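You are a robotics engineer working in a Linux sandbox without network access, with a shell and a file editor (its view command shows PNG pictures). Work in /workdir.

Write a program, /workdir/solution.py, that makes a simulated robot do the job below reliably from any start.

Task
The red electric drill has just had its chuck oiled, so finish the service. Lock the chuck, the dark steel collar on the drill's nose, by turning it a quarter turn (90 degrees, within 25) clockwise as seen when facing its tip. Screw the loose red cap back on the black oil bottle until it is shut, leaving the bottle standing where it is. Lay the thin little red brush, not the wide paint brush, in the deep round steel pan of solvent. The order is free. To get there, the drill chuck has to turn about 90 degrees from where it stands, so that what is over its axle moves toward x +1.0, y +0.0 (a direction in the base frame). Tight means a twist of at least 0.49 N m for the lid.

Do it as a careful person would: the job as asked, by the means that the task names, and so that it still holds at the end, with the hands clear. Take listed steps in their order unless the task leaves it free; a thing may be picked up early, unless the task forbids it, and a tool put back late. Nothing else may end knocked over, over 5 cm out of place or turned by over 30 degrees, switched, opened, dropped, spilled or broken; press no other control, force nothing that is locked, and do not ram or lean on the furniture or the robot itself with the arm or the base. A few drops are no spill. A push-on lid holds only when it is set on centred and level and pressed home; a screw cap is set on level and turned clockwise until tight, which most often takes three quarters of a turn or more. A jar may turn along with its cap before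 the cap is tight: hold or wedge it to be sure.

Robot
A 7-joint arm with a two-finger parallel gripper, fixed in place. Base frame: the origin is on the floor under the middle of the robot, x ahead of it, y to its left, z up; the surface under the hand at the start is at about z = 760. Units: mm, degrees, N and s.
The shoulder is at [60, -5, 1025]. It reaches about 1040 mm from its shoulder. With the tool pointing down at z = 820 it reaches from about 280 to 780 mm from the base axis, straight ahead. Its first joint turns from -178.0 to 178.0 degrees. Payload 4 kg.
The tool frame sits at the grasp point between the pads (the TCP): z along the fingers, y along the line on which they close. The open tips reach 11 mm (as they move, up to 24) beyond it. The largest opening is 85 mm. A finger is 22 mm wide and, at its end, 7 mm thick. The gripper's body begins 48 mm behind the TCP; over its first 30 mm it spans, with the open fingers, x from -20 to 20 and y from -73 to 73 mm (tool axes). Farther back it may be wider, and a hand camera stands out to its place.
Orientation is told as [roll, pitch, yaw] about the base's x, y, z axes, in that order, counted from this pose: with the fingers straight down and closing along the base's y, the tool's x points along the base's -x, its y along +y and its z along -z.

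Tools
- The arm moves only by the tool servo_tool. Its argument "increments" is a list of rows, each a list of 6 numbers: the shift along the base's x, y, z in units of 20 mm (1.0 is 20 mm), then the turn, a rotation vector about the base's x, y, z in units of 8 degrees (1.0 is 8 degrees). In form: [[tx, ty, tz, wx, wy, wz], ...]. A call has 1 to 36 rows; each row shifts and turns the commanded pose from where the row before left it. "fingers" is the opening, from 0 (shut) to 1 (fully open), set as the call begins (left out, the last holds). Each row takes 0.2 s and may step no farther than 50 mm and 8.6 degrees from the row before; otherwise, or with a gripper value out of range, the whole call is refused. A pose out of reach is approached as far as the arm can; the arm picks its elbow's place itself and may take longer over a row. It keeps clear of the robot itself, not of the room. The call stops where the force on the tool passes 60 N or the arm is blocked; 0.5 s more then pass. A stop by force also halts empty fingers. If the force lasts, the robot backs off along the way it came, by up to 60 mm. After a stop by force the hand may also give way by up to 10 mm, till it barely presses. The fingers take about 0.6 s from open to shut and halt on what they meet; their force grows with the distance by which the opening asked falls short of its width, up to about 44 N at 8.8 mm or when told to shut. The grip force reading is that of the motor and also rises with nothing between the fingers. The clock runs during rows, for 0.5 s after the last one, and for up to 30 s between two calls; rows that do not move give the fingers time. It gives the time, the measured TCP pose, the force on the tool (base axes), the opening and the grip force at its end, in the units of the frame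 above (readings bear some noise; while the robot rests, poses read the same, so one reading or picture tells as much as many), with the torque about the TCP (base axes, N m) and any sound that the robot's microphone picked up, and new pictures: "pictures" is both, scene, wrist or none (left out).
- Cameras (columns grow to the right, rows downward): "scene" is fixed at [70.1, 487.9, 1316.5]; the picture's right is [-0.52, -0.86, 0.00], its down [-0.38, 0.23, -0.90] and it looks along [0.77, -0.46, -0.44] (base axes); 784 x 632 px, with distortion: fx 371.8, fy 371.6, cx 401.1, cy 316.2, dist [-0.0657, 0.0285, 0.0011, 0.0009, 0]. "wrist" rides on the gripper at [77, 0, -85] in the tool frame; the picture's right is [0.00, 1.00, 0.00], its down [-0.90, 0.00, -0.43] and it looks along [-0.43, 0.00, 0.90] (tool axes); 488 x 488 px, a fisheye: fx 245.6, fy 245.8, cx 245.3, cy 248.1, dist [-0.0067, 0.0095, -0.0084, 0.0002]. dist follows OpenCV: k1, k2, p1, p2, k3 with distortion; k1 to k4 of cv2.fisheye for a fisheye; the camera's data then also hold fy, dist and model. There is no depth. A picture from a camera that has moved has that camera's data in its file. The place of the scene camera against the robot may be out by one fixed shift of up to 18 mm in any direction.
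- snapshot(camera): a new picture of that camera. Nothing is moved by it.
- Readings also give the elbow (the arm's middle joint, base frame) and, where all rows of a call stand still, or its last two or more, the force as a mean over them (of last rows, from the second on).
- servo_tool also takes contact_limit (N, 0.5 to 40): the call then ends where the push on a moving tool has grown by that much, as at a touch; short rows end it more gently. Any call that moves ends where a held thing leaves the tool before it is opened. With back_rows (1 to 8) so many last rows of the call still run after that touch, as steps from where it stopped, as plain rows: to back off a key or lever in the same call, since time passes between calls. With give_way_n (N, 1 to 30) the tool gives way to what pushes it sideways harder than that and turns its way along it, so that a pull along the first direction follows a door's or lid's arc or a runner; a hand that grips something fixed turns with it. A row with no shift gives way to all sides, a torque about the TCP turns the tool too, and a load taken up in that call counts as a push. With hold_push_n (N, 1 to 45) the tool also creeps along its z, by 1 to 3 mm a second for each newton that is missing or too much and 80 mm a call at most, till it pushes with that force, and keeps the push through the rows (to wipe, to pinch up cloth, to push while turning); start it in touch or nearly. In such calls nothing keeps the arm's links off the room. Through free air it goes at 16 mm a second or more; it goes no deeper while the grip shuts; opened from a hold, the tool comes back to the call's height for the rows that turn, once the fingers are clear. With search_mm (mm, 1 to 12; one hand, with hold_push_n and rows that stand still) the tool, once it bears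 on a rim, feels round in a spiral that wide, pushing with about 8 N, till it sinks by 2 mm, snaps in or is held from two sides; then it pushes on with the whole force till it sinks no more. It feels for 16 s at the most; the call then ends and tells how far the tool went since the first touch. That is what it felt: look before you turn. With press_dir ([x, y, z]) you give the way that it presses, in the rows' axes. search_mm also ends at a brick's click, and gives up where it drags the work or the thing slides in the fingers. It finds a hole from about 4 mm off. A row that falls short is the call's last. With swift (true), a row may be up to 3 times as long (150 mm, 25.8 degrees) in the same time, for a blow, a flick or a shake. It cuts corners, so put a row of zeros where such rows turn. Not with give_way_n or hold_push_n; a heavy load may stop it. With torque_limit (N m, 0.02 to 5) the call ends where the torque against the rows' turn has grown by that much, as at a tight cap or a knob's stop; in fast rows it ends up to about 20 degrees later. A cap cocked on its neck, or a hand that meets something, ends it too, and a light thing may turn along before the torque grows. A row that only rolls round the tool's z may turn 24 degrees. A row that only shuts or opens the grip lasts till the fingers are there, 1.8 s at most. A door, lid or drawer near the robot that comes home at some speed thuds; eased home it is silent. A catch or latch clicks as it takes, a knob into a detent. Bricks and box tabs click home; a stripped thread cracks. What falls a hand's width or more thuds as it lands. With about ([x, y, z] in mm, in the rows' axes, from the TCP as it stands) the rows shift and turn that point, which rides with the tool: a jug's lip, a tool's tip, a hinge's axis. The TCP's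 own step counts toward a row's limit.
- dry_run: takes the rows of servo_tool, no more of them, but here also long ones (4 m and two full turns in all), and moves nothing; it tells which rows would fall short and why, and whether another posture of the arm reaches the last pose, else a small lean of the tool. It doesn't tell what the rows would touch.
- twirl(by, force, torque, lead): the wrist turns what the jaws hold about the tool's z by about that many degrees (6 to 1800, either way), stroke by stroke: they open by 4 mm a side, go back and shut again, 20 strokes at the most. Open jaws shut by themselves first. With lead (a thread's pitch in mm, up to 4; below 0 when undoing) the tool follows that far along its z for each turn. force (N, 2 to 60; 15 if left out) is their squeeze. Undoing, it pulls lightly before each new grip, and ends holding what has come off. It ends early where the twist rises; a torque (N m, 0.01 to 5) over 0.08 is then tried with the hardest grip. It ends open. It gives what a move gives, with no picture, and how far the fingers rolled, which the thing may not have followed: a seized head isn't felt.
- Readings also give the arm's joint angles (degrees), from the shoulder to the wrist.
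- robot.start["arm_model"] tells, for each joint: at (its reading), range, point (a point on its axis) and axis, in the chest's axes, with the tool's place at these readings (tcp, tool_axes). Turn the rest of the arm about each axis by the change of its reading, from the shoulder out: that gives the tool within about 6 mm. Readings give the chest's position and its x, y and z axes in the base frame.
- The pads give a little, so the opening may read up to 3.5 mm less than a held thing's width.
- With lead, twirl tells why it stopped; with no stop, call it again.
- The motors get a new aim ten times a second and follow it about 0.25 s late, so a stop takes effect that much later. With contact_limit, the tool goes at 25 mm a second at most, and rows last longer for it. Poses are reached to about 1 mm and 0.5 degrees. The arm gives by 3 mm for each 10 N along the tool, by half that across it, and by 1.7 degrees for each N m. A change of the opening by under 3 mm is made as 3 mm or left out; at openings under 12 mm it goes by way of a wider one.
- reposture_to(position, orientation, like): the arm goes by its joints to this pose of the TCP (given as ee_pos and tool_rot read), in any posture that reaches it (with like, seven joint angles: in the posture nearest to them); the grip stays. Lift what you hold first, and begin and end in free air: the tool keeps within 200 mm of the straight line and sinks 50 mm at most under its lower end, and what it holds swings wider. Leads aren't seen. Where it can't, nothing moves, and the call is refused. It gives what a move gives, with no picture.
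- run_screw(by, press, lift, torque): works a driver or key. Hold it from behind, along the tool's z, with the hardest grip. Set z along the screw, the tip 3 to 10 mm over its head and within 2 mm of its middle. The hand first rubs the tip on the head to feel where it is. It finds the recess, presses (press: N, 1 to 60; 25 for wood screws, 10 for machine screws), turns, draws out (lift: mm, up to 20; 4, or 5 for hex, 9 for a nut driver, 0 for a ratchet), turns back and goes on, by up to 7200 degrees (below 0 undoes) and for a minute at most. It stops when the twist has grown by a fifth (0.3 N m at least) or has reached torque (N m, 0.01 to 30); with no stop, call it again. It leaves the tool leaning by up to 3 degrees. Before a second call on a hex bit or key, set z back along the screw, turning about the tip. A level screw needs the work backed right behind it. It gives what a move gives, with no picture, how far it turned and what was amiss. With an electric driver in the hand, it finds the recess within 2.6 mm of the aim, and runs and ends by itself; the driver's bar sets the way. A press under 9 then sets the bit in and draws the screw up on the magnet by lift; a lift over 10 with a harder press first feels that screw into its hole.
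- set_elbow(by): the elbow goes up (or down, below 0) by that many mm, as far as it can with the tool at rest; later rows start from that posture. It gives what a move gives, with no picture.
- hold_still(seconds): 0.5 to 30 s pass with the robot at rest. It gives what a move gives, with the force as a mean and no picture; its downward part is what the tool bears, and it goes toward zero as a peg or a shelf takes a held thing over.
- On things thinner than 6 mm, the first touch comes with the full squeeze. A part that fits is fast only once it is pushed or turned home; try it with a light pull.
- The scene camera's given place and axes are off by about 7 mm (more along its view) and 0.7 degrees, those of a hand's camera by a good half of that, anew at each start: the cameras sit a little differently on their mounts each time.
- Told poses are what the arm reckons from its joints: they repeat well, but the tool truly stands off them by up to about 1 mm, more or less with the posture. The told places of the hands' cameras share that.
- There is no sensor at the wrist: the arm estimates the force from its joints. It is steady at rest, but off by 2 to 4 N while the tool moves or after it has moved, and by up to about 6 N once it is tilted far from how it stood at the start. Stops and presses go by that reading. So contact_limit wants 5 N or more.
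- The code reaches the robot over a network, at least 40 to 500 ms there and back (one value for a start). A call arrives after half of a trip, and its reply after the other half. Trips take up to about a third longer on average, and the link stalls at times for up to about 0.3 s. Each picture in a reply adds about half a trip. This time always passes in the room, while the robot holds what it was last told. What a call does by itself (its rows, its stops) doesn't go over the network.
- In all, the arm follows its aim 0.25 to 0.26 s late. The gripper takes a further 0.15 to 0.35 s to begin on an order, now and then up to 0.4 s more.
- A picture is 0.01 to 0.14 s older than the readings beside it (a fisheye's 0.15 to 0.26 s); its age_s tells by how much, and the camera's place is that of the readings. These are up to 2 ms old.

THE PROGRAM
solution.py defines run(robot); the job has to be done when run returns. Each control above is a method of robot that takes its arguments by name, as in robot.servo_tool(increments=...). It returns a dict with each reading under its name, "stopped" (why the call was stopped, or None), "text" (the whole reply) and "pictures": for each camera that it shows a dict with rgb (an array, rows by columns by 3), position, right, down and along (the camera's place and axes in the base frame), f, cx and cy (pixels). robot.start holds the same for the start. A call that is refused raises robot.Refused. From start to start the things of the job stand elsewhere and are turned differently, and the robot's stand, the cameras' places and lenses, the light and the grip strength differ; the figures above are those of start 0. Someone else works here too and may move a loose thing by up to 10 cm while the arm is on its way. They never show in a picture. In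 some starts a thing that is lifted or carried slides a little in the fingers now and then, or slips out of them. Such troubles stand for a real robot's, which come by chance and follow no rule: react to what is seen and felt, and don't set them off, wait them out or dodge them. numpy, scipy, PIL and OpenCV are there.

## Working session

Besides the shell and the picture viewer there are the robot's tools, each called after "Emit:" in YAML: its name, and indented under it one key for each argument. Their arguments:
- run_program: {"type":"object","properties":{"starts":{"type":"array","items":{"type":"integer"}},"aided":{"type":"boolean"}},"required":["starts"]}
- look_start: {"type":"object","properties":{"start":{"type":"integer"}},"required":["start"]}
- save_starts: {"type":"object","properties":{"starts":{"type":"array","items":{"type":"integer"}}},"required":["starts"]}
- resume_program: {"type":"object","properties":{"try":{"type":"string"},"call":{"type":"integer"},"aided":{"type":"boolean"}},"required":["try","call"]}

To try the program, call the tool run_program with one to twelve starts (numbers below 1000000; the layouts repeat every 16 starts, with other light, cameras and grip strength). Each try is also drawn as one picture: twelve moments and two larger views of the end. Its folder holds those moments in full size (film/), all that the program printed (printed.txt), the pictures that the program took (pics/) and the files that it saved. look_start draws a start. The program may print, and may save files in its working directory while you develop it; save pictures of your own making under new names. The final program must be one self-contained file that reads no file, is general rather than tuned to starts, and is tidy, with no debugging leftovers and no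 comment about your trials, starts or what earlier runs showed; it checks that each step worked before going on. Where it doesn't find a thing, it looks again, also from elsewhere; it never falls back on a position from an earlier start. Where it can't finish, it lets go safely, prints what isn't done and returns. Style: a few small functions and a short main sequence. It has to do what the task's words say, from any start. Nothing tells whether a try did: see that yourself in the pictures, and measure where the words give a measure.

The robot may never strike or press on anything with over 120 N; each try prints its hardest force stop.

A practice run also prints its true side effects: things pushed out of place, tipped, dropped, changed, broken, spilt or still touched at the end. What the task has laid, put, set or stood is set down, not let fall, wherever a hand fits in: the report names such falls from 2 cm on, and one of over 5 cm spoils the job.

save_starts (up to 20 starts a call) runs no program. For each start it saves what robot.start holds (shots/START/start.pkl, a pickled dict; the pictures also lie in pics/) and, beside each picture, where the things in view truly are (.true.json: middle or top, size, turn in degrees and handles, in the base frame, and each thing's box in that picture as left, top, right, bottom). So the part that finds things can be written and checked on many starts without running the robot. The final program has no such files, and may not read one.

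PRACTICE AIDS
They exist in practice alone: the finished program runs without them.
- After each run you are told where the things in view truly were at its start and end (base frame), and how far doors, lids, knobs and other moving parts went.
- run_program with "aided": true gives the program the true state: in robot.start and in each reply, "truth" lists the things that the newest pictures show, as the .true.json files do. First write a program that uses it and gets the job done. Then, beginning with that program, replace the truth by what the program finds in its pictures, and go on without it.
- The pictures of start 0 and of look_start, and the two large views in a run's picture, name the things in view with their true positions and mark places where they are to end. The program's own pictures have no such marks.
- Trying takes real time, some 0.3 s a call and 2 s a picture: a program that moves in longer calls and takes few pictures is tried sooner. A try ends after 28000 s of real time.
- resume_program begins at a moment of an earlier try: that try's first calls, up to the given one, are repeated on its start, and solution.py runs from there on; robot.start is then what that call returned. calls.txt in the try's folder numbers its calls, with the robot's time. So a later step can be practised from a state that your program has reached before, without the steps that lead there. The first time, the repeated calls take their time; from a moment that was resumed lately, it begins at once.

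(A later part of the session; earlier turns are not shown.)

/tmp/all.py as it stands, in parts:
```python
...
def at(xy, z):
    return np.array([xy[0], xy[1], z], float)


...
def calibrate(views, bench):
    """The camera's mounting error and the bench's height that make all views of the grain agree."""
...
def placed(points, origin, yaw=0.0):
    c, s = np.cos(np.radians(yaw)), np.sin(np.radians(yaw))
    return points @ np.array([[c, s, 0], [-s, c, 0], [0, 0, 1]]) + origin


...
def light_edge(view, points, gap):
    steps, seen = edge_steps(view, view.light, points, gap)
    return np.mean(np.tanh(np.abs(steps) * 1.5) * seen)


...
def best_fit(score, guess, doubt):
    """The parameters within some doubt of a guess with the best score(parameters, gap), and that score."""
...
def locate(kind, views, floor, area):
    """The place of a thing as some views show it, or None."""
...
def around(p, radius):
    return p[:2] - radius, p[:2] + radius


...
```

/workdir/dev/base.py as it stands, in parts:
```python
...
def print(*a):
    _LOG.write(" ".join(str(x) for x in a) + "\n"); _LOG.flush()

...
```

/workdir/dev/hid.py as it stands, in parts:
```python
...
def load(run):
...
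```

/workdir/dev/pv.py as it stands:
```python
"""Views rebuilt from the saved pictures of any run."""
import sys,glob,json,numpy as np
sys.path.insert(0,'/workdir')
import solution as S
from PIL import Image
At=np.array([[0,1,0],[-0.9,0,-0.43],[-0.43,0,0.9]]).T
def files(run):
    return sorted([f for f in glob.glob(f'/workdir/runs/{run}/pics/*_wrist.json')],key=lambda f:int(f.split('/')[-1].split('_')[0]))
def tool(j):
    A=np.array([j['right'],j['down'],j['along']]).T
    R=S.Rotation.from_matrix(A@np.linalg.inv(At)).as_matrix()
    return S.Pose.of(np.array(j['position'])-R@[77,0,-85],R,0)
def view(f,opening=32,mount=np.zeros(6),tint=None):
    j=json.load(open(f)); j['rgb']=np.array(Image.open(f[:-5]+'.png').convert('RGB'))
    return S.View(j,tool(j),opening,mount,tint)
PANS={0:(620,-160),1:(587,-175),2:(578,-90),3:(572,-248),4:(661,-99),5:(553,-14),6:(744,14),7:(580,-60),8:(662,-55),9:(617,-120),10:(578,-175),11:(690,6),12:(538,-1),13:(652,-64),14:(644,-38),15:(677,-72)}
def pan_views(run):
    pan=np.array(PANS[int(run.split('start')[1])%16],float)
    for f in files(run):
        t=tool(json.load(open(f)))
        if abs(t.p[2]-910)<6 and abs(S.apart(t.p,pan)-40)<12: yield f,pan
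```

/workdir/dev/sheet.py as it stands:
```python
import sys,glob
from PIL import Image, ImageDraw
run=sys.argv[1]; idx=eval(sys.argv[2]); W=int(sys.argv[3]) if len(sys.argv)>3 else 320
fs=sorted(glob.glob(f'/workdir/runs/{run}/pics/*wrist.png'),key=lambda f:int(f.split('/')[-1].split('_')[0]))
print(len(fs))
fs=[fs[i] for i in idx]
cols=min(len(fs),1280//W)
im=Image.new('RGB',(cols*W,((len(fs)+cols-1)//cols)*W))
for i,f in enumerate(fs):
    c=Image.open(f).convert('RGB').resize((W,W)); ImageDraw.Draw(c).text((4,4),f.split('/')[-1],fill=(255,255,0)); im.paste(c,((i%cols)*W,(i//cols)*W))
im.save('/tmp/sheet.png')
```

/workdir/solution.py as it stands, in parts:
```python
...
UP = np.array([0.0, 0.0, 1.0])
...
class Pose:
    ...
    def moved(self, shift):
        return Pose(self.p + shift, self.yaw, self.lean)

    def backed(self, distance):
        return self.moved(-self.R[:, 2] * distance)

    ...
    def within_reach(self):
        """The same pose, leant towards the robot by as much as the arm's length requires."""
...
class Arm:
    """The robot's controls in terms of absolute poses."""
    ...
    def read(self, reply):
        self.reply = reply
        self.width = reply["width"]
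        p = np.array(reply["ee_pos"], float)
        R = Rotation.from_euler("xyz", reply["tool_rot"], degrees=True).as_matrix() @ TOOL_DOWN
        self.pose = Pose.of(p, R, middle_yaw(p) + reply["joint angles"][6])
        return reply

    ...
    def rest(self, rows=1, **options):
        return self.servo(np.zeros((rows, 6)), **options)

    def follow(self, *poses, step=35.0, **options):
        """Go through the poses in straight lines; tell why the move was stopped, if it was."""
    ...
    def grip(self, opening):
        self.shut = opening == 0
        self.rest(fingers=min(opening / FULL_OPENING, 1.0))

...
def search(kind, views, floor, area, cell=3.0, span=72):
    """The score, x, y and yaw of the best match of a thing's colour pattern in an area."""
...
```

View /tmp/sheet.png

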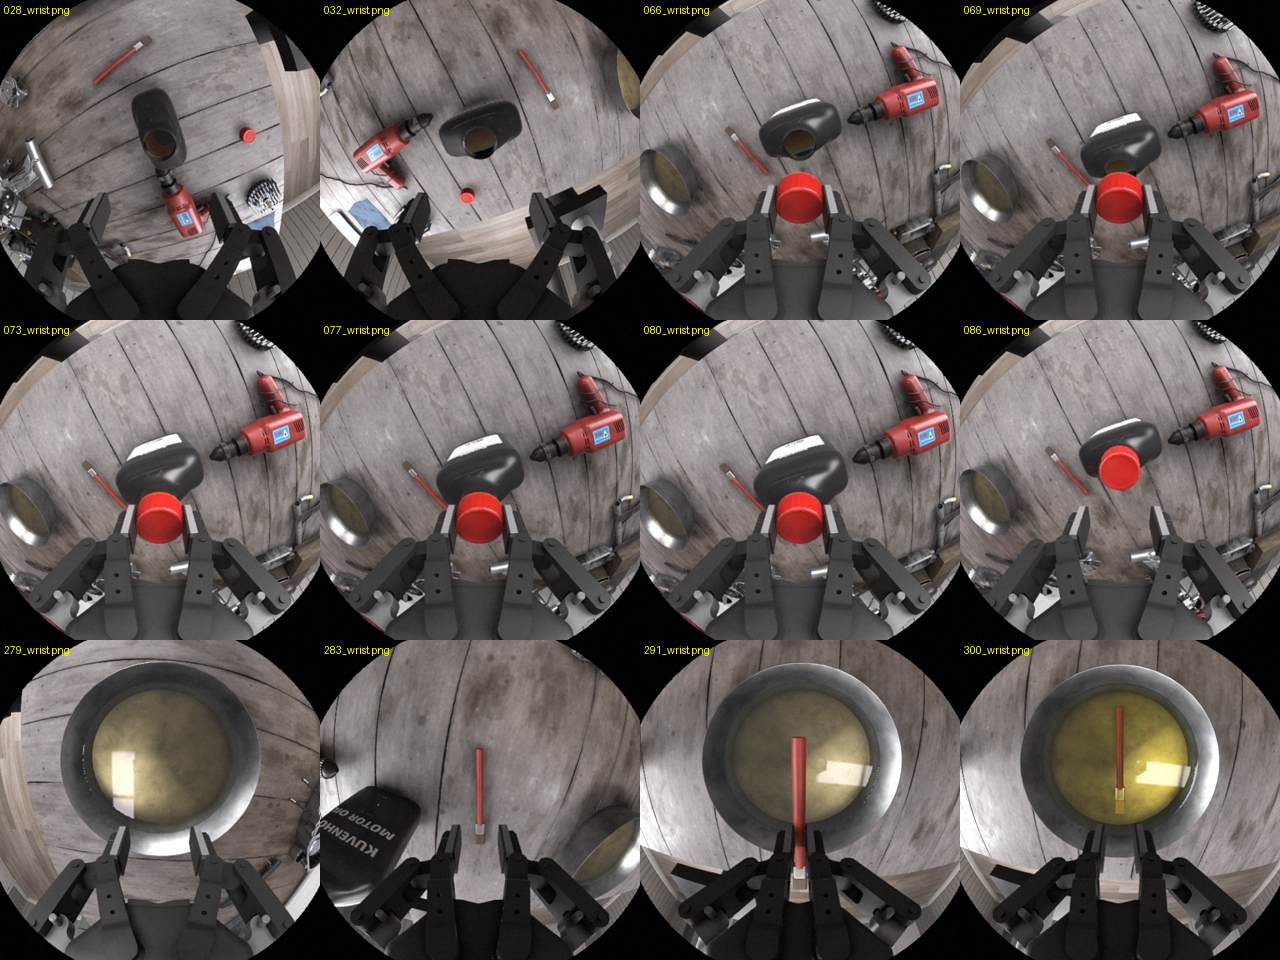

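```bash
cd /workdir; sed -n '150,195p' runs/030_start84003/calls.txt | tr '\n' ';'; echo; python3 - <<'EOF'
import sys; sys.path.insert(0,'/workdir/dev'); sys.path.insert(0,'/workdir')
import pv,json,numpy as np, solution as S
fs=pv.files('030_start84003')
views=[];tint=None
for f in fs[1:7]:
    views.append(pv.view(f,85,np.zeros(6),tint)); tint=views[-1].tint
m,floor,n=S.calibrate(views,760)
for i in list(range(22,32))+list(range(36,43)):
    v=pv.view(fs[i],39,m,tint)
    top=v.tool.p
    def score(q,gap):
        P=S.placed(S.BOTTLE_SHAPE,S.at(q,floor),q[2]); h=(P[:,2]-floor)/225
        P[:,:2]+=h[:,None]*(top[:2]-q[:2])
        return S.light_edge(v,P,gap)
    q,s=S.best_fit(score,(*top[:2],65),(25,25,45))
    print(i,'tcp',top.round(1),'lean',v.tool.lean.round(1),'foot',q.round(1),round(s,2))
for r in (range(32,36),range(43,47),range(47,51)):
    print(S.locate(S.BOTTLE,[pv.view(fs[i],53,m,tint) for i in r],floor,S.around(np.array([600,205,0]),130)))
EOF
python3 dev/sheet.py 030_start84003 "[36,37,38,39,40,41,42,43,44,45,46,47]"
```

```text
150 270.0 s snapshot;151 272.1 s servo_tool;152 274.9 s servo_tool;153 276.9 s servo_tool;154 278.0 s servo_tool;155 278.4 s snapshot;156 280.8 s servo_tool;157 282.0 s servo_tool;158 282.4 s snapshot;159 284.4 s servo_tool;160 287.8 s servo_tool;161 289.9 s servo_tool;162 291.0 s servo_tool;163 291.4 s snapshot;164 293.9 s servo_tool;165 295.0 s servo_tool;166 295.4 s snapshot;167 297.6 s servo_tool;168 299.7 s servo_tool;169 301.8 s servo_tool;170 303.0 s servo_tool;171 303.4 s snapshot;172 306.8 s servo_tool;173 307.9 s servo_tool;174 308.3 s snapshot;175 310.2 s servo_tool;176 312.3 s servo_tool;177 315.2 s servo_tool;178 316.3 s servo_tool;179 316.7 s snapshot;180 320.7 s servo_tool;181 321.8 s servo_tool;182 322.2 s snapshot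;183 326.2 s servo_tool;184 327.4 s servo_tool;185 327.8 s snapshot;186 331.8 s servo_tool;187 332.9 s servo_tool;188 333.3 s snapshot;189 336.1 s servo_tool;190 337.2 s servo_tool;191 337.6 s snapshot;192 341.6 s servo_tool;193 342.7 s servo_tool;194 343.1 s snapshot;195 347.1 s servo_tool;
22 tcp [601.6 207.4 989.8] lean [ 0.1  0.1 -0. ] foot [603.2 208.   84.1] 0.3
23 tcp [602.  206.7 989.5] lean [-0.3  0.3  0. ] foot [599.4 206.7  84.8] 0.26
24 tcp [602.1 205.5 988.9] lean [ 0.2  0.  -0. ] foot [601.1 206.2  86.2] 0.29
25 tcp [601.6 205.2 988.6] lean [-0.  -0.3  0. ] foot [601.3 207.3  85.3] 0.26
26 tcp [600.7 205.7 987.7] lean [ 0.3 -0.6  0. ] foot [602.5 208.   85.1] 0.29
27 tcp [600.5 206.6 987.3] lean [ 0.3 -0.5  0. ] foot [598.9 207.5  86.2] 0.24
28 tcp [601.6 206.7 984.5] lean [-0.2 -0.8  0. ] foot [604.4 202.8  51.9] 0.27
29 tcp [600.7 207.1 984.6] lean [ 0.3 -0.7  0. ] foot [603.9 206.   84.5] 0.29
30 tcp [602.1 207.1 981.6] lean [-0.2 -0.8  0. ] foot [602.  205.1  45.2] 0.24
31 tcp [600.  207.3 981.8] lean [ 0.3 -0.5  0. ] foot [600.6 211.7  86. ] 0.25
36 tcp [599.4 206.4 988.3] lean [ 0.   0.1 -0. ] foot [605.3 205.1  86.9] 0.24
37 tcp [600.5 207.5 986.3] lean [ 0.2 -0.6  0. ] foot [584.8 226.6  56.6] 0.22
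38 tcp [600.  206.6 986.3] lean [ 0.4 -0.2  0. ] foot [605.4 204.3  84.6] 0.23
39 tcp [600.2 206.9 984.9] lean [ 0.1 -0.7  0. ] foot [593.  217.8  46. ] 0.22
40 tcp [599.5 206.7 985.1] lean [ 0.5 -0.3  0. ] foot [604.5 205.2  84.6] 0.22
41 tcp [600.3 207.7 983.9] lean [-0.2 -0.8  0. ] foot [597.4 209.3  41.8] 0.21
42 tcp [599.5 206.2 983.8] lean [ 0.4 -0.5  0. ] foot [575.4 209.5  97.7] 0.21
Place(p=array([600.64719736, 206.72811115, 759.52166658]), yaw=np.float64(85.76487125636967))
Place(p=array([586.15123354, 199.24589251, 759.52166658]), yaw=np.float64(81.28177839908744))
Place(p=array([586.29951761, 199.12102017, 759.52166658]), yaw=np.float64(81.13276985297779))
57
```

View /tmp/sheet.png

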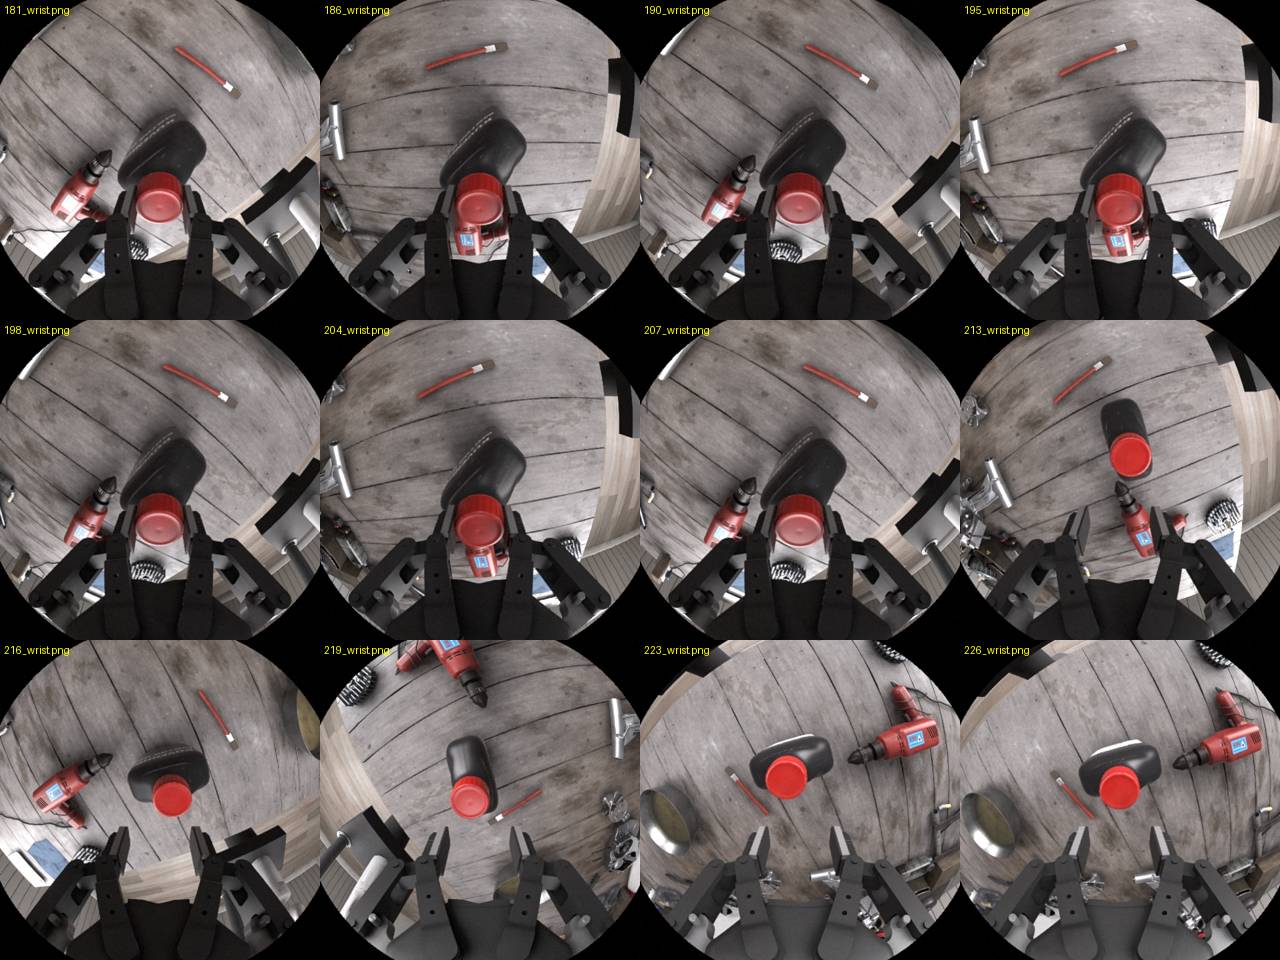

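```bash
cd /workdir; cat > dev/x9.py <<'EOF'


def run(robot):
    arm = Arm(robot)
    def show(tag):
        r = arm.reply
        print(tag, r["ee_pos"], r["tool_rot"], "F", r["contact_force"], "T", r["torque"], "w", r["width"],
              [(t["name"], t["centre"], t["yaw"], t["tilt"]) for t in r.get("truth", []) if t["name"] in ("lid", "motor oil bottle")])
    arm.rest(3, pictures="both"); show("held")
    arm.grip(arm.width + 14); arm.rest(3, pictures="both"); show("open")
    arm.follow(arm.pose.backed(25), arm.pose.backed(25).moved(UP * 25).within_reach(), pictures="both"); show("up")
EOF
cat dev/final_v4.py dev/x9.py > solution.py
```

```text
(no output)
```

Emit:
resume_program:
  try: "030_start84003"
  call: 157
  aided: true

```text
start 84003: the program ran to its end; ended at 289 s after 4 calls; force stops 0; side effects: none; picture: runs/031_start84003/film.png
truly, at the start (base frame, mm): drill chuck middle [650.0, 331.0, 793.0], turned to -0.0 degrees (shut 0.0, open 360.0); motor oil bottle middle [602.0, 206.0, 871.0], turned 85.0 degrees; small grease brush middle [626.0, 49.0, 765.0], turned -168.0 degrees; parts wash pan middle [572.0, -248.0, 798.0], turned 174.0 degrees; lid middle [420.0, 330.0, 771.0], turned -90.0 degrees
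truly, at the end (base frame, mm): drill chuck middle [650.0, 331.0, 793.0], turned to -0.0 degrees (shut 0.0, open 360.0); motor oil bottle middle [601.0, 206.0, 871.0], turned 85.0 degrees; small grease brush middle [626.0, 49.0, 765.0], turned -168.0 degrees; parts wash pan middle [572.0, -248.0, 798.0], turned 174.0 degrees; lid middle [601.0, 206.0, 976.0], turned -22.0 degrees; electric drill middle [602.0, 453.0, 793.0], turned -90.0 degrees; drill trigger middle [604.0, 484.0, 777.0], slid to -0.0 (shut 0.0, open 6.0); black wire offcut middle [594.0, 517.0, 785.0]; dark grey wire offcut middle [561.0, 524.0, 781.0]
truly, parts that move: drill chuck turns from 0 (shut) to 360 (open) degrees: -0 at the start, -0 to -0 on the way, -0 at the end; drill trigger slides from 0 (shut) to 6 (open) mm: -0 at the start, -0 to -0 on the way, -0 at the end; roller lever turns from 0 (shut) to 18 (open) degrees: 0.1 at the start, 0.1 to 0.1 on the way, 0.1 at the end
held [600.8, 206.7, 987.6] [-0.5, -0.2, 129.5] F [0.8, -0.5, 0.5] T [0.37, -0.39, -0.16] w 38.8 [('motor oil bottle', [602.0, 206.0, 872.0], 84.0, 0), ('lid', [602.0, 206.0, 976.0], -22.0, 0)]
open [600.7, 206.6, 987.6] [-0.5, -0.2, 130.0] F [-1.1, -0.8, 1.2] T [0.07, -0.06, -0.06] w 52.8 [('motor oil bottle', [601.0, 206.0, 871.0], 85.0, 0), ('lid', [601.0, 206.0, 976.0], -22.0, 0)]
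up [599.9, 206.4, 1037.9] [-0.3, -0.2, 130.0] F [0.1, 0.0, 2.0] T [0.03, 0.03, -0.28] w 52.8 [('motor oil bottle', [601.0, 206.0, 871.0], 85.0, 0), ('lid', [601.0, 206.0, 976.0], -22.0, 0)]
```

Emit:
resume_program:
  try: "030_start84003"
  call: 173
  aided: true

```text
start 84003: the program ran to its end; ended at 316 s after 4 calls; force stops 0; side effects: none; picture: runs/032_start84003/film.png
truly, at the start (base frame, mm): drill chuck middle [650.0, 331.0, 793.0], turned to -0.0 degrees (shut 0.0, open 360.0); motor oil bottle middle [602.0, 206.0, 871.0], turned 85.0 degrees; small grease brush middle [626.0, 49.0, 765.0], turned -168.0 degrees; parts wash pan middle [572.0, -248.0, 798.0], turned 174.0 degrees; lid middle [420.0, 330.0, 771.0], turned -90.0 degrees
truly, at the end (base frame, mm): drill chuck middle [650.0, 331.0, 793.0], turned to -0.0 degrees (shut 0.0, open 360.0); motor oil bottle middle [589.0, 200.0, 872.0], turned 81.0 degrees; small grease brush middle [626.0, 49.0, 765.0], turned -168.0 degrees; parts wash pan middle [572.0, -248.0, 798.0], turned 174.0 degrees; lid middle [589.0, 200.0, 976.0], turned -27.0 degrees; electric drill middle [602.0, 453.0, 793.0], turned -90.0 degrees; drill trigger middle [604.0, 484.0, 777.0], slid to -0.0 (shut 0.0, open 6.0); black wire offcut middle [594.0, 517.0, 785.0]; dark grey wire offcut middle [561.0, 524.0, 781.0]
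truly, parts that move: drill chuck turns from 0 (shut) to 360 (open) degrees: -0 at the start, -0 to -0 on the way, -0 at the end; drill trigger slides from 0 (shut) to 6 (open) mm: -0 at the start, -0 to -0 on the way, -0 at the end; roller lever turns from 0 (shut) to 18 (open) degrees: 0.1 at the start, 0.1 to 0.1 on the way, 0.1 at the end
held [600.8, 206.2, 985.1] [-0.7, 0.1, 127.8] F [-0.3, -0.7, 0.8] T [0.21, -0.39, -0.31] w 39.2 [('motor oil bottle', [602.0, 205.0, 872.0], 85.0, 0), ('lid', [602.0, 205.0, 976.0], -23.0, 0)]
open [600.5, 206.9, 986.1] [-0.1, 0.0, 127.8] F [-2.0, -0.5, 3.3] T [0.11, 0.0, -0.2] w 53.2 [('motor oil bottle', [593.0, 200.0, 872.0], 81.0, 2), ('lid', [596.0, 200.0, 976.0], -26.0, 2)]
up [600.7, 207.3, 1035.6] [-0.2, 0.1, 127.8] F [-1.2, -2.0, 2.1] T [0.22, -0.1, -0.25] w 52.8 [('motor oil bottle', [589.0, 200.0, 872.0], 81.0, 0), ('lid', [589.0, 200.0, 976.0], -27.0, 0)]
```

```bash
cd /workdir; cat > dev/x9.py <<'EOF'


def run(robot):
    arm = Arm(robot)
    def show(tag):
        r = arm.reply
        print(tag, r["time_s"], r["ee_pos"], r["tool_rot"], "F", r["contact_force"], "T", r["torque"], "w", r["width"], r["gripper_force"],
              [(t["centre"], t["yaw"], t["tilt"]) for t in r.get("truth", []) if t["name"] in ("lid", "motor oil bottle")])
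    arm.rest(3, pictures="both"); show("held")
    arm.rest(15, pictures="both"); show("held")
    for w in (33, 36, 39, 42, 45, 48, 53):
        arm.rest(fingers=w / 85, pictures="both"); show(w)
EOF
cat dev/final_v4.py dev/x9.py > solution.py
```

```text
(no output)
```

Emit:
resume_program:
  try: "030_start84003"
  call: 173
  aided: true

```text
start 84003: the program ran to its end; ended at 329 s after 9 calls; force stops 0; side effects: motor oil/cap is still touched; picture: runs/033_start84003/film.png
truly, at the start (base frame, mm): drill chuck middle [650.0, 331.0, 793.0], turned to -0.0 degrees (shut 0.0, open 360.0); motor oil bottle middle [602.0, 206.0, 871.0], turned 85.0 degrees; small grease brush middle [626.0, 49.0, 765.0], turned -168.0 degrees; parts wash pan middle [572.0, -248.0, 798.0], turned 174.0 degrees; lid middle [420.0, 330.0, 771.0], turned -90.0 degrees
truly, at the end (base frame, mm): drill chuck middle [650.0, 331.0, 793.0], turned to -0.0 degrees (shut 0.0, open 360.0); motor oil bottle middle [594.0, 202.0, 872.0], turned 82.0 degrees; small grease brush middle [626.0, 49.0, 765.0], turned -168.0 degrees; parts wash pan middle [572.0, -248.0, 798.0], turned 174.0 degrees; lid middle [595.0, 202.0, 976.0], turned -26.0 degrees; electric drill middle [602.0, 453.0, 793.0], turned -90.0 degrees; drill trigger middle [604.0, 484.0, 777.0], slid to -0.0 (shut 0.0, open 6.0); black wire offcut middle [594.0, 517.0, 785.0]; dark grey wire offcut middle [561.0, 524.0, 781.0]; spark plug middle [400.0, 550.0, 810.0], turned -70.0 degrees; roller lever middle [931.0, -33.0, 814.0], turned to 0.1 degrees (shut 0.0, open 18.0); cylinder head middle [400.0, 550.0, 782.0], turned -70.0 degrees
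truly, parts that move: drill chuck turns from 0 (shut) to 360 (open) degrees: -0 at the start, -0 to -0 on the way, -0 at the end; drill trigger slides from 0 (shut) to 6 (open) mm: -0 at the start, -0 to -0 on the way, -0 at the end; roller lever turns from 0 (shut) to 18 (open) degrees: 0.1 at the start, 0.1 to 0.1 on the way, 0.1 at the end
held 309.4 [600.8, 206.2, 985.1] [-0.7, 0.1, 127.8] F [-0.3, -0.7, 0.8] T [0.21, -0.39, -0.31] w 39.2 35.8 [([602.0, 205.0, 872.0], 85.0, 0), ([602.0, 205.0, 976.0], -23.0, 0)]
held 313.7 [600.8, 206.3, 985.1] [-0.6, 0.0, 127.8] F [-0.7, -0.7, 0.8] T [0.21, -0.36, -0.3] w 39.2 35.6 [([601.0, 205.0, 872.0], 84.0, 0), ([602.0, 205.0, 976.0], -23.0, 0)]
33 315.2 [600.8, 206.3, 985.1] [-0.6, 0.0, 127.8] F [-0.6, -0.7, 0.8] T [0.22, -0.33, -0.32] w 39.2 35.7 [([601.0, 205.0, 872.0], 84.0, 0), ([602.0, 205.0, 976.0], -23.0, 0)]
36 317.2 [600.1, 206.9, 985.3] [-0.5, 0.0, 127.7] F [-0.5, -1.1, -0.1] T [0.17, -0.16, -0.32] w 39.2 22.0 [([601.0, 205.0, 872.0], 84.0, 0), ([601.0, 206.0, 976.0], -23.0, 0)]
39 319.4 [600.3, 206.6, 986.5] [-0.1, 0.0, 127.7] F [-2.3, -0.6, -0.8] T [0.02, -0.16, -0.14] w 39.6 0.5 [([597.0, 203.0, 873.0], 82.0, 2), ([601.0, 205.0, 977.0], -26.0, 2)]
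42 321.4 [600.0, 206.5, 985.3] [0.0, 0.0, 127.8] F [-1.7, -0.6, -0.9] T [-0.07, -0.25, -0.15] w 42.4 0.0 [([597.0, 203.0, 872.0], 82.0, 2), ([600.0, 204.0, 977.0], -26.0, 2)]
45 324.2 [600.4, 206.7, 984.8] [0.0, 0.1, 127.8] F [-0.2, 0.3, 3.6] T [-0.22, 0.24, -0.15] w 45.6 0.6 [([597.0, 202.0, 872.0], 81.0, 2), ([600.0, 202.0, 976.0], -26.0, 2)]
48 326.2 [600.6, 206.9, 984.1] [0.0, 0.0, 127.8] F [-0.1, 1.1, 0.5] T [-0.13, 0.14, -0.15] w 48.8 0.0 [([596.0, 201.0, 872.0], 81.0, 1), ([599.0, 201.0, 976.0], -26.0, 1)]
53 328.7 [601.0, 207.2, 985.3] [0.0, 0.0, 127.8] F [-1.5, -0.7, 1.2] T [-0.01, -0.16, -0.3] w 54.0 0.0 [([594.0, 202.0, 872.0], 82.0, 1), ([595.0, 202.0, 976.0], -26.0, 1)]
```

```bash
cd /workdir; cp dev/final_v4.py solution.py; python3 - <<'EOF'
import re,glob,numpy as np
rows=[]
for f in sorted(glob.glob('runs/0[12]*/log.txt')):
    L=open(f).read().splitlines()
    for i,l in enumerate(L):
        if 'bottle turn' in l and i+1<len(L) and "'fingers'" in L[i+1]:
            m=re.search(r'p \[(.*?)\] \[(.*?)\]',L[i-2]); g=re.search(r' g ([\d.]+)',L[i-2])
            b=re.search(r'bottle\[(.*?)\]/(\S+)',L[i-1])
            nxt=[x for x in L[i+1:i+30] if ' pic ' in x and 'bottle[' in x]
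            z0=[re.search(r'p \[(.*?)\]',x) for x in L[:i] if "'fingers': 0.0" in x][-1]
            if not(m and b and nxt): continue
            c=re.search(r'bottle\[(.*?)\]/(\S+)',nxt[min(1,len(nxt)-1)])
            d=np.hypot(*(np.array(eval(b[1]))-eval(c[1]))[:2])
            rel=abs((eval(m[2])[2]+90-float(b[2])+90)%180-90)
            rows.append((eval(m[1])[2],round(eval(z0[1])[2],1),round(rel),round(d,1),g[1],f.split('/')[1]))
print(len(rows))
for r in sorted(rows)[:26]: print(*r)
print('shift>3 among the rest:',[r for r in sorted(rows)[26:] if r[3]>3])
print(np.percentile([r[0] for r in rows],[0,25,50,75,100]),np.percentile([r[1] for r in rows],[0,25,50,75,100]))
EOF
```

```text
75
977.5 986.9 42 0.0 32.8 015_start24
979.1 987.2 44 0.0 35.7 014_start5
979.5 989.8 2 0.0 26.5 015_start29
979.9 986.7 46 0.0 30.0 015_start21
980.4 990.9 10 0.0 35.5 014_start5
980.7 988.5 45 1.0 27.4 016_start21
981.0 990.5 19 0.0 28.1 015_start26
981.0 992.0 62 1.0 30.5 013_start4
981.3 993.0 55 0.0 28.4 027_start4
981.4 991.6 66 0.0 30.7 026_start4
981.5 992.9 8 1.0 32.5 029_start8
981.8 990.8 14 1.0 29.2 016_start21
981.8 992.7 60 0.0 30.7 029_start4
982.1 989.8 13 0.0 30.0 015_start21
982.1 992.9 10 0.0 32.3 028_start8
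982.3 992.9 35 1.0 27.0 016_start29
982.8 992.8 35 0.0 26.7 015_start29
982.9 989.5 82 0.0 28.9 026_start4
983.1 990.7 3 0.0 25.8 016_start29
983.2 989.6 83 0.0 30.7 027_start4
983.3 992.7 17 1.0 34.2 013_start8
983.4 989.8 54 0.0 33.7 028_start8
983.4 991.7 20 0.0 40.1 028_start1
983.5 992.5 17 1.0 36.6 015_start16
983.8 991.6 84 0.0 32.4 014_start9
983.9 991.9 71 1.4 27.8 014_start14
shift>3 among the rest: []
[977.5  983.15 985.   987.35 990.3 ] [986.7  989.55 991.4  992.5  993.5 ]
```

```bash
cd /workdir; cat > dev/x9.py <<'EOF'


def run(robot):
    arm = Arm(robot)
    def show(tag):
        r = arm.reply
        print(tag, r["time_s"], r["ee_pos"], r["tool_rot"], "F", r["contact_force"], "T", r["torque"], "w", r["width"], r["gripper_force"],
              [(t["centre"], t["yaw"], t["tilt"]) for t in r.get("truth", []) if t["name"] in ("lid", "motor oil bottle")])
    arm.rest(5, hold_push_n=10, pictures="both"); show("pressed")
    arm.grip(arm.width + 14); arm.rest(3, pictures="both"); show("open")
    arm.follow(arm.pose.backed(25), arm.pose.backed(25).moved(UP * 25).within_reach(), pictures="both"); show("up")
EOF
cat dev/final_v4.py dev/x9.py > solution.py
```

```text
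(no output)
```

Emit:
resume_program:
  try: "030_start84003"
  call: 173
  aided: true

```text
start 84003: the program ran to its end; ended at 317 s after 4 calls; force stops 0; side effects: none; picture: runs/034_start84003/film.png
truly, at the start (base frame, mm): drill chuck middle [650.0, 331.0, 793.0], turned to -0.0 degrees (shut 0.0, open 360.0); motor oil bottle middle [602.0, 206.0, 871.0], turned 85.0 degrees; small grease brush middle [626.0, 49.0, 765.0], turned -168.0 degrees; parts wash pan middle [572.0, -248.0, 798.0], turned 174.0 degrees; lid middle [420.0, 330.0, 771.0], turned -90.0 degrees
truly, at the end (base frame, mm): drill chuck middle [650.0, 331.0, 793.0], turned to -0.0 degrees (shut 0.0, open 360.0); motor oil bottle middle [599.0, 204.0, 871.0], turned 86.0 degrees; small grease brush middle [626.0, 49.0, 765.0], turned -168.0 degrees; parts wash pan middle [572.0, -248.0, 798.0], turned 174.0 degrees; lid middle [599.0, 204.0, 976.0], turned -22.0 degrees; electric drill middle [602.0, 453.0, 793.0], turned -90.0 degrees; drill trigger middle [604.0, 484.0, 777.0], slid to -0.0 (shut 0.0, open 6.0); black wire offcut middle [594.0, 517.0, 785.0]; dark grey wire offcut middle [561.0, 524.0, 781.0]
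truly, parts that move: drill chuck turns from 0 (shut) to 360 (open) degrees: -0 at the start, -0 to -0 on the way, -0 at the end; drill trigger slides from 0 (shut) to 6 (open) mm: -0 at the start, -0 to -0 on the way, -0 at the end; roller lever turns from 0 (shut) to 18 (open) degrees: 0.1 at the start, 0.1 to 0.1 on the way, 0.1 at the end
pressed 309.8 [600.9, 205.8, 984.9] [-0.8, 0.0, 127.8] F [-2.2, -2.5, 10.1] T [0.22, -0.13, -0.18] w 39.2 36.1 [([602.0, 205.0, 872.0], 85.0, 0), ([602.0, 205.0, 976.0], -23.0, 0)]
open 314.4 [601.7, 206.3, 984.0] [-0.4, 0.0, 127.8] F [-0.8, 0.1, 0.0] T [-0.03, -0.13, -0.08] w 52.8 0.0 [([599.0, 204.0, 871.0], 86.0, 0), ([599.0, 204.0, 976.0], -22.0, 0)]
up 316.1 [600.2, 206.9, 1026.5] [-0.4, 0.0, 127.8] F [0.7, 1.3, -0.4] T [-0.07, 0.06, -0.1] w 52.8 0.0 [([599.0, 204.0, 871.0], 86.0, 0), ([599.0, 204.0, 976.0], -22.0, 0)]
```

```bash
cd /workdir; cp dev/final_v4.py solution.py; md5sum solution.py; cat > dev/brushmoves.py <<'EOF'
import sys; sys.path.insert(0,'/workdir/dev'); sys.path.insert(0,'/workdir')
import pv,json,numpy as np, solution as S
for run in sys.argv[1:]:
    fs=pv.files(run); tint=pv.view(fs[1],85).tint
    for f in fs[30:]:
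        t=pv.tool(json.load(open(f)))
        if abs(t.p[2]-892)<4:
            b=S.locate(S.BRUSH,[pv.view(f,32,np.zeros(6),tint)],760,S.around(t.p,130))
            print(run,f.split('/')[-1],b and (b.p[:2].round(),round(b.yaw)))
EOF
python3 dev/brushmoves.py 030_start84007 030_start84011
```

```text
05f16bd5e049b79b3541dc9e58962988  solution.py
030_start84007 266_wrist.json (array([353., 229.]), 72)
030_start84007 304_wrist.json (array([308., 146.]), 75)
030_start84011 235_wrist.json (array([455.,   2.]), 68)
030_start84011 271_wrist.json (array([391., -32.]), 63)
```

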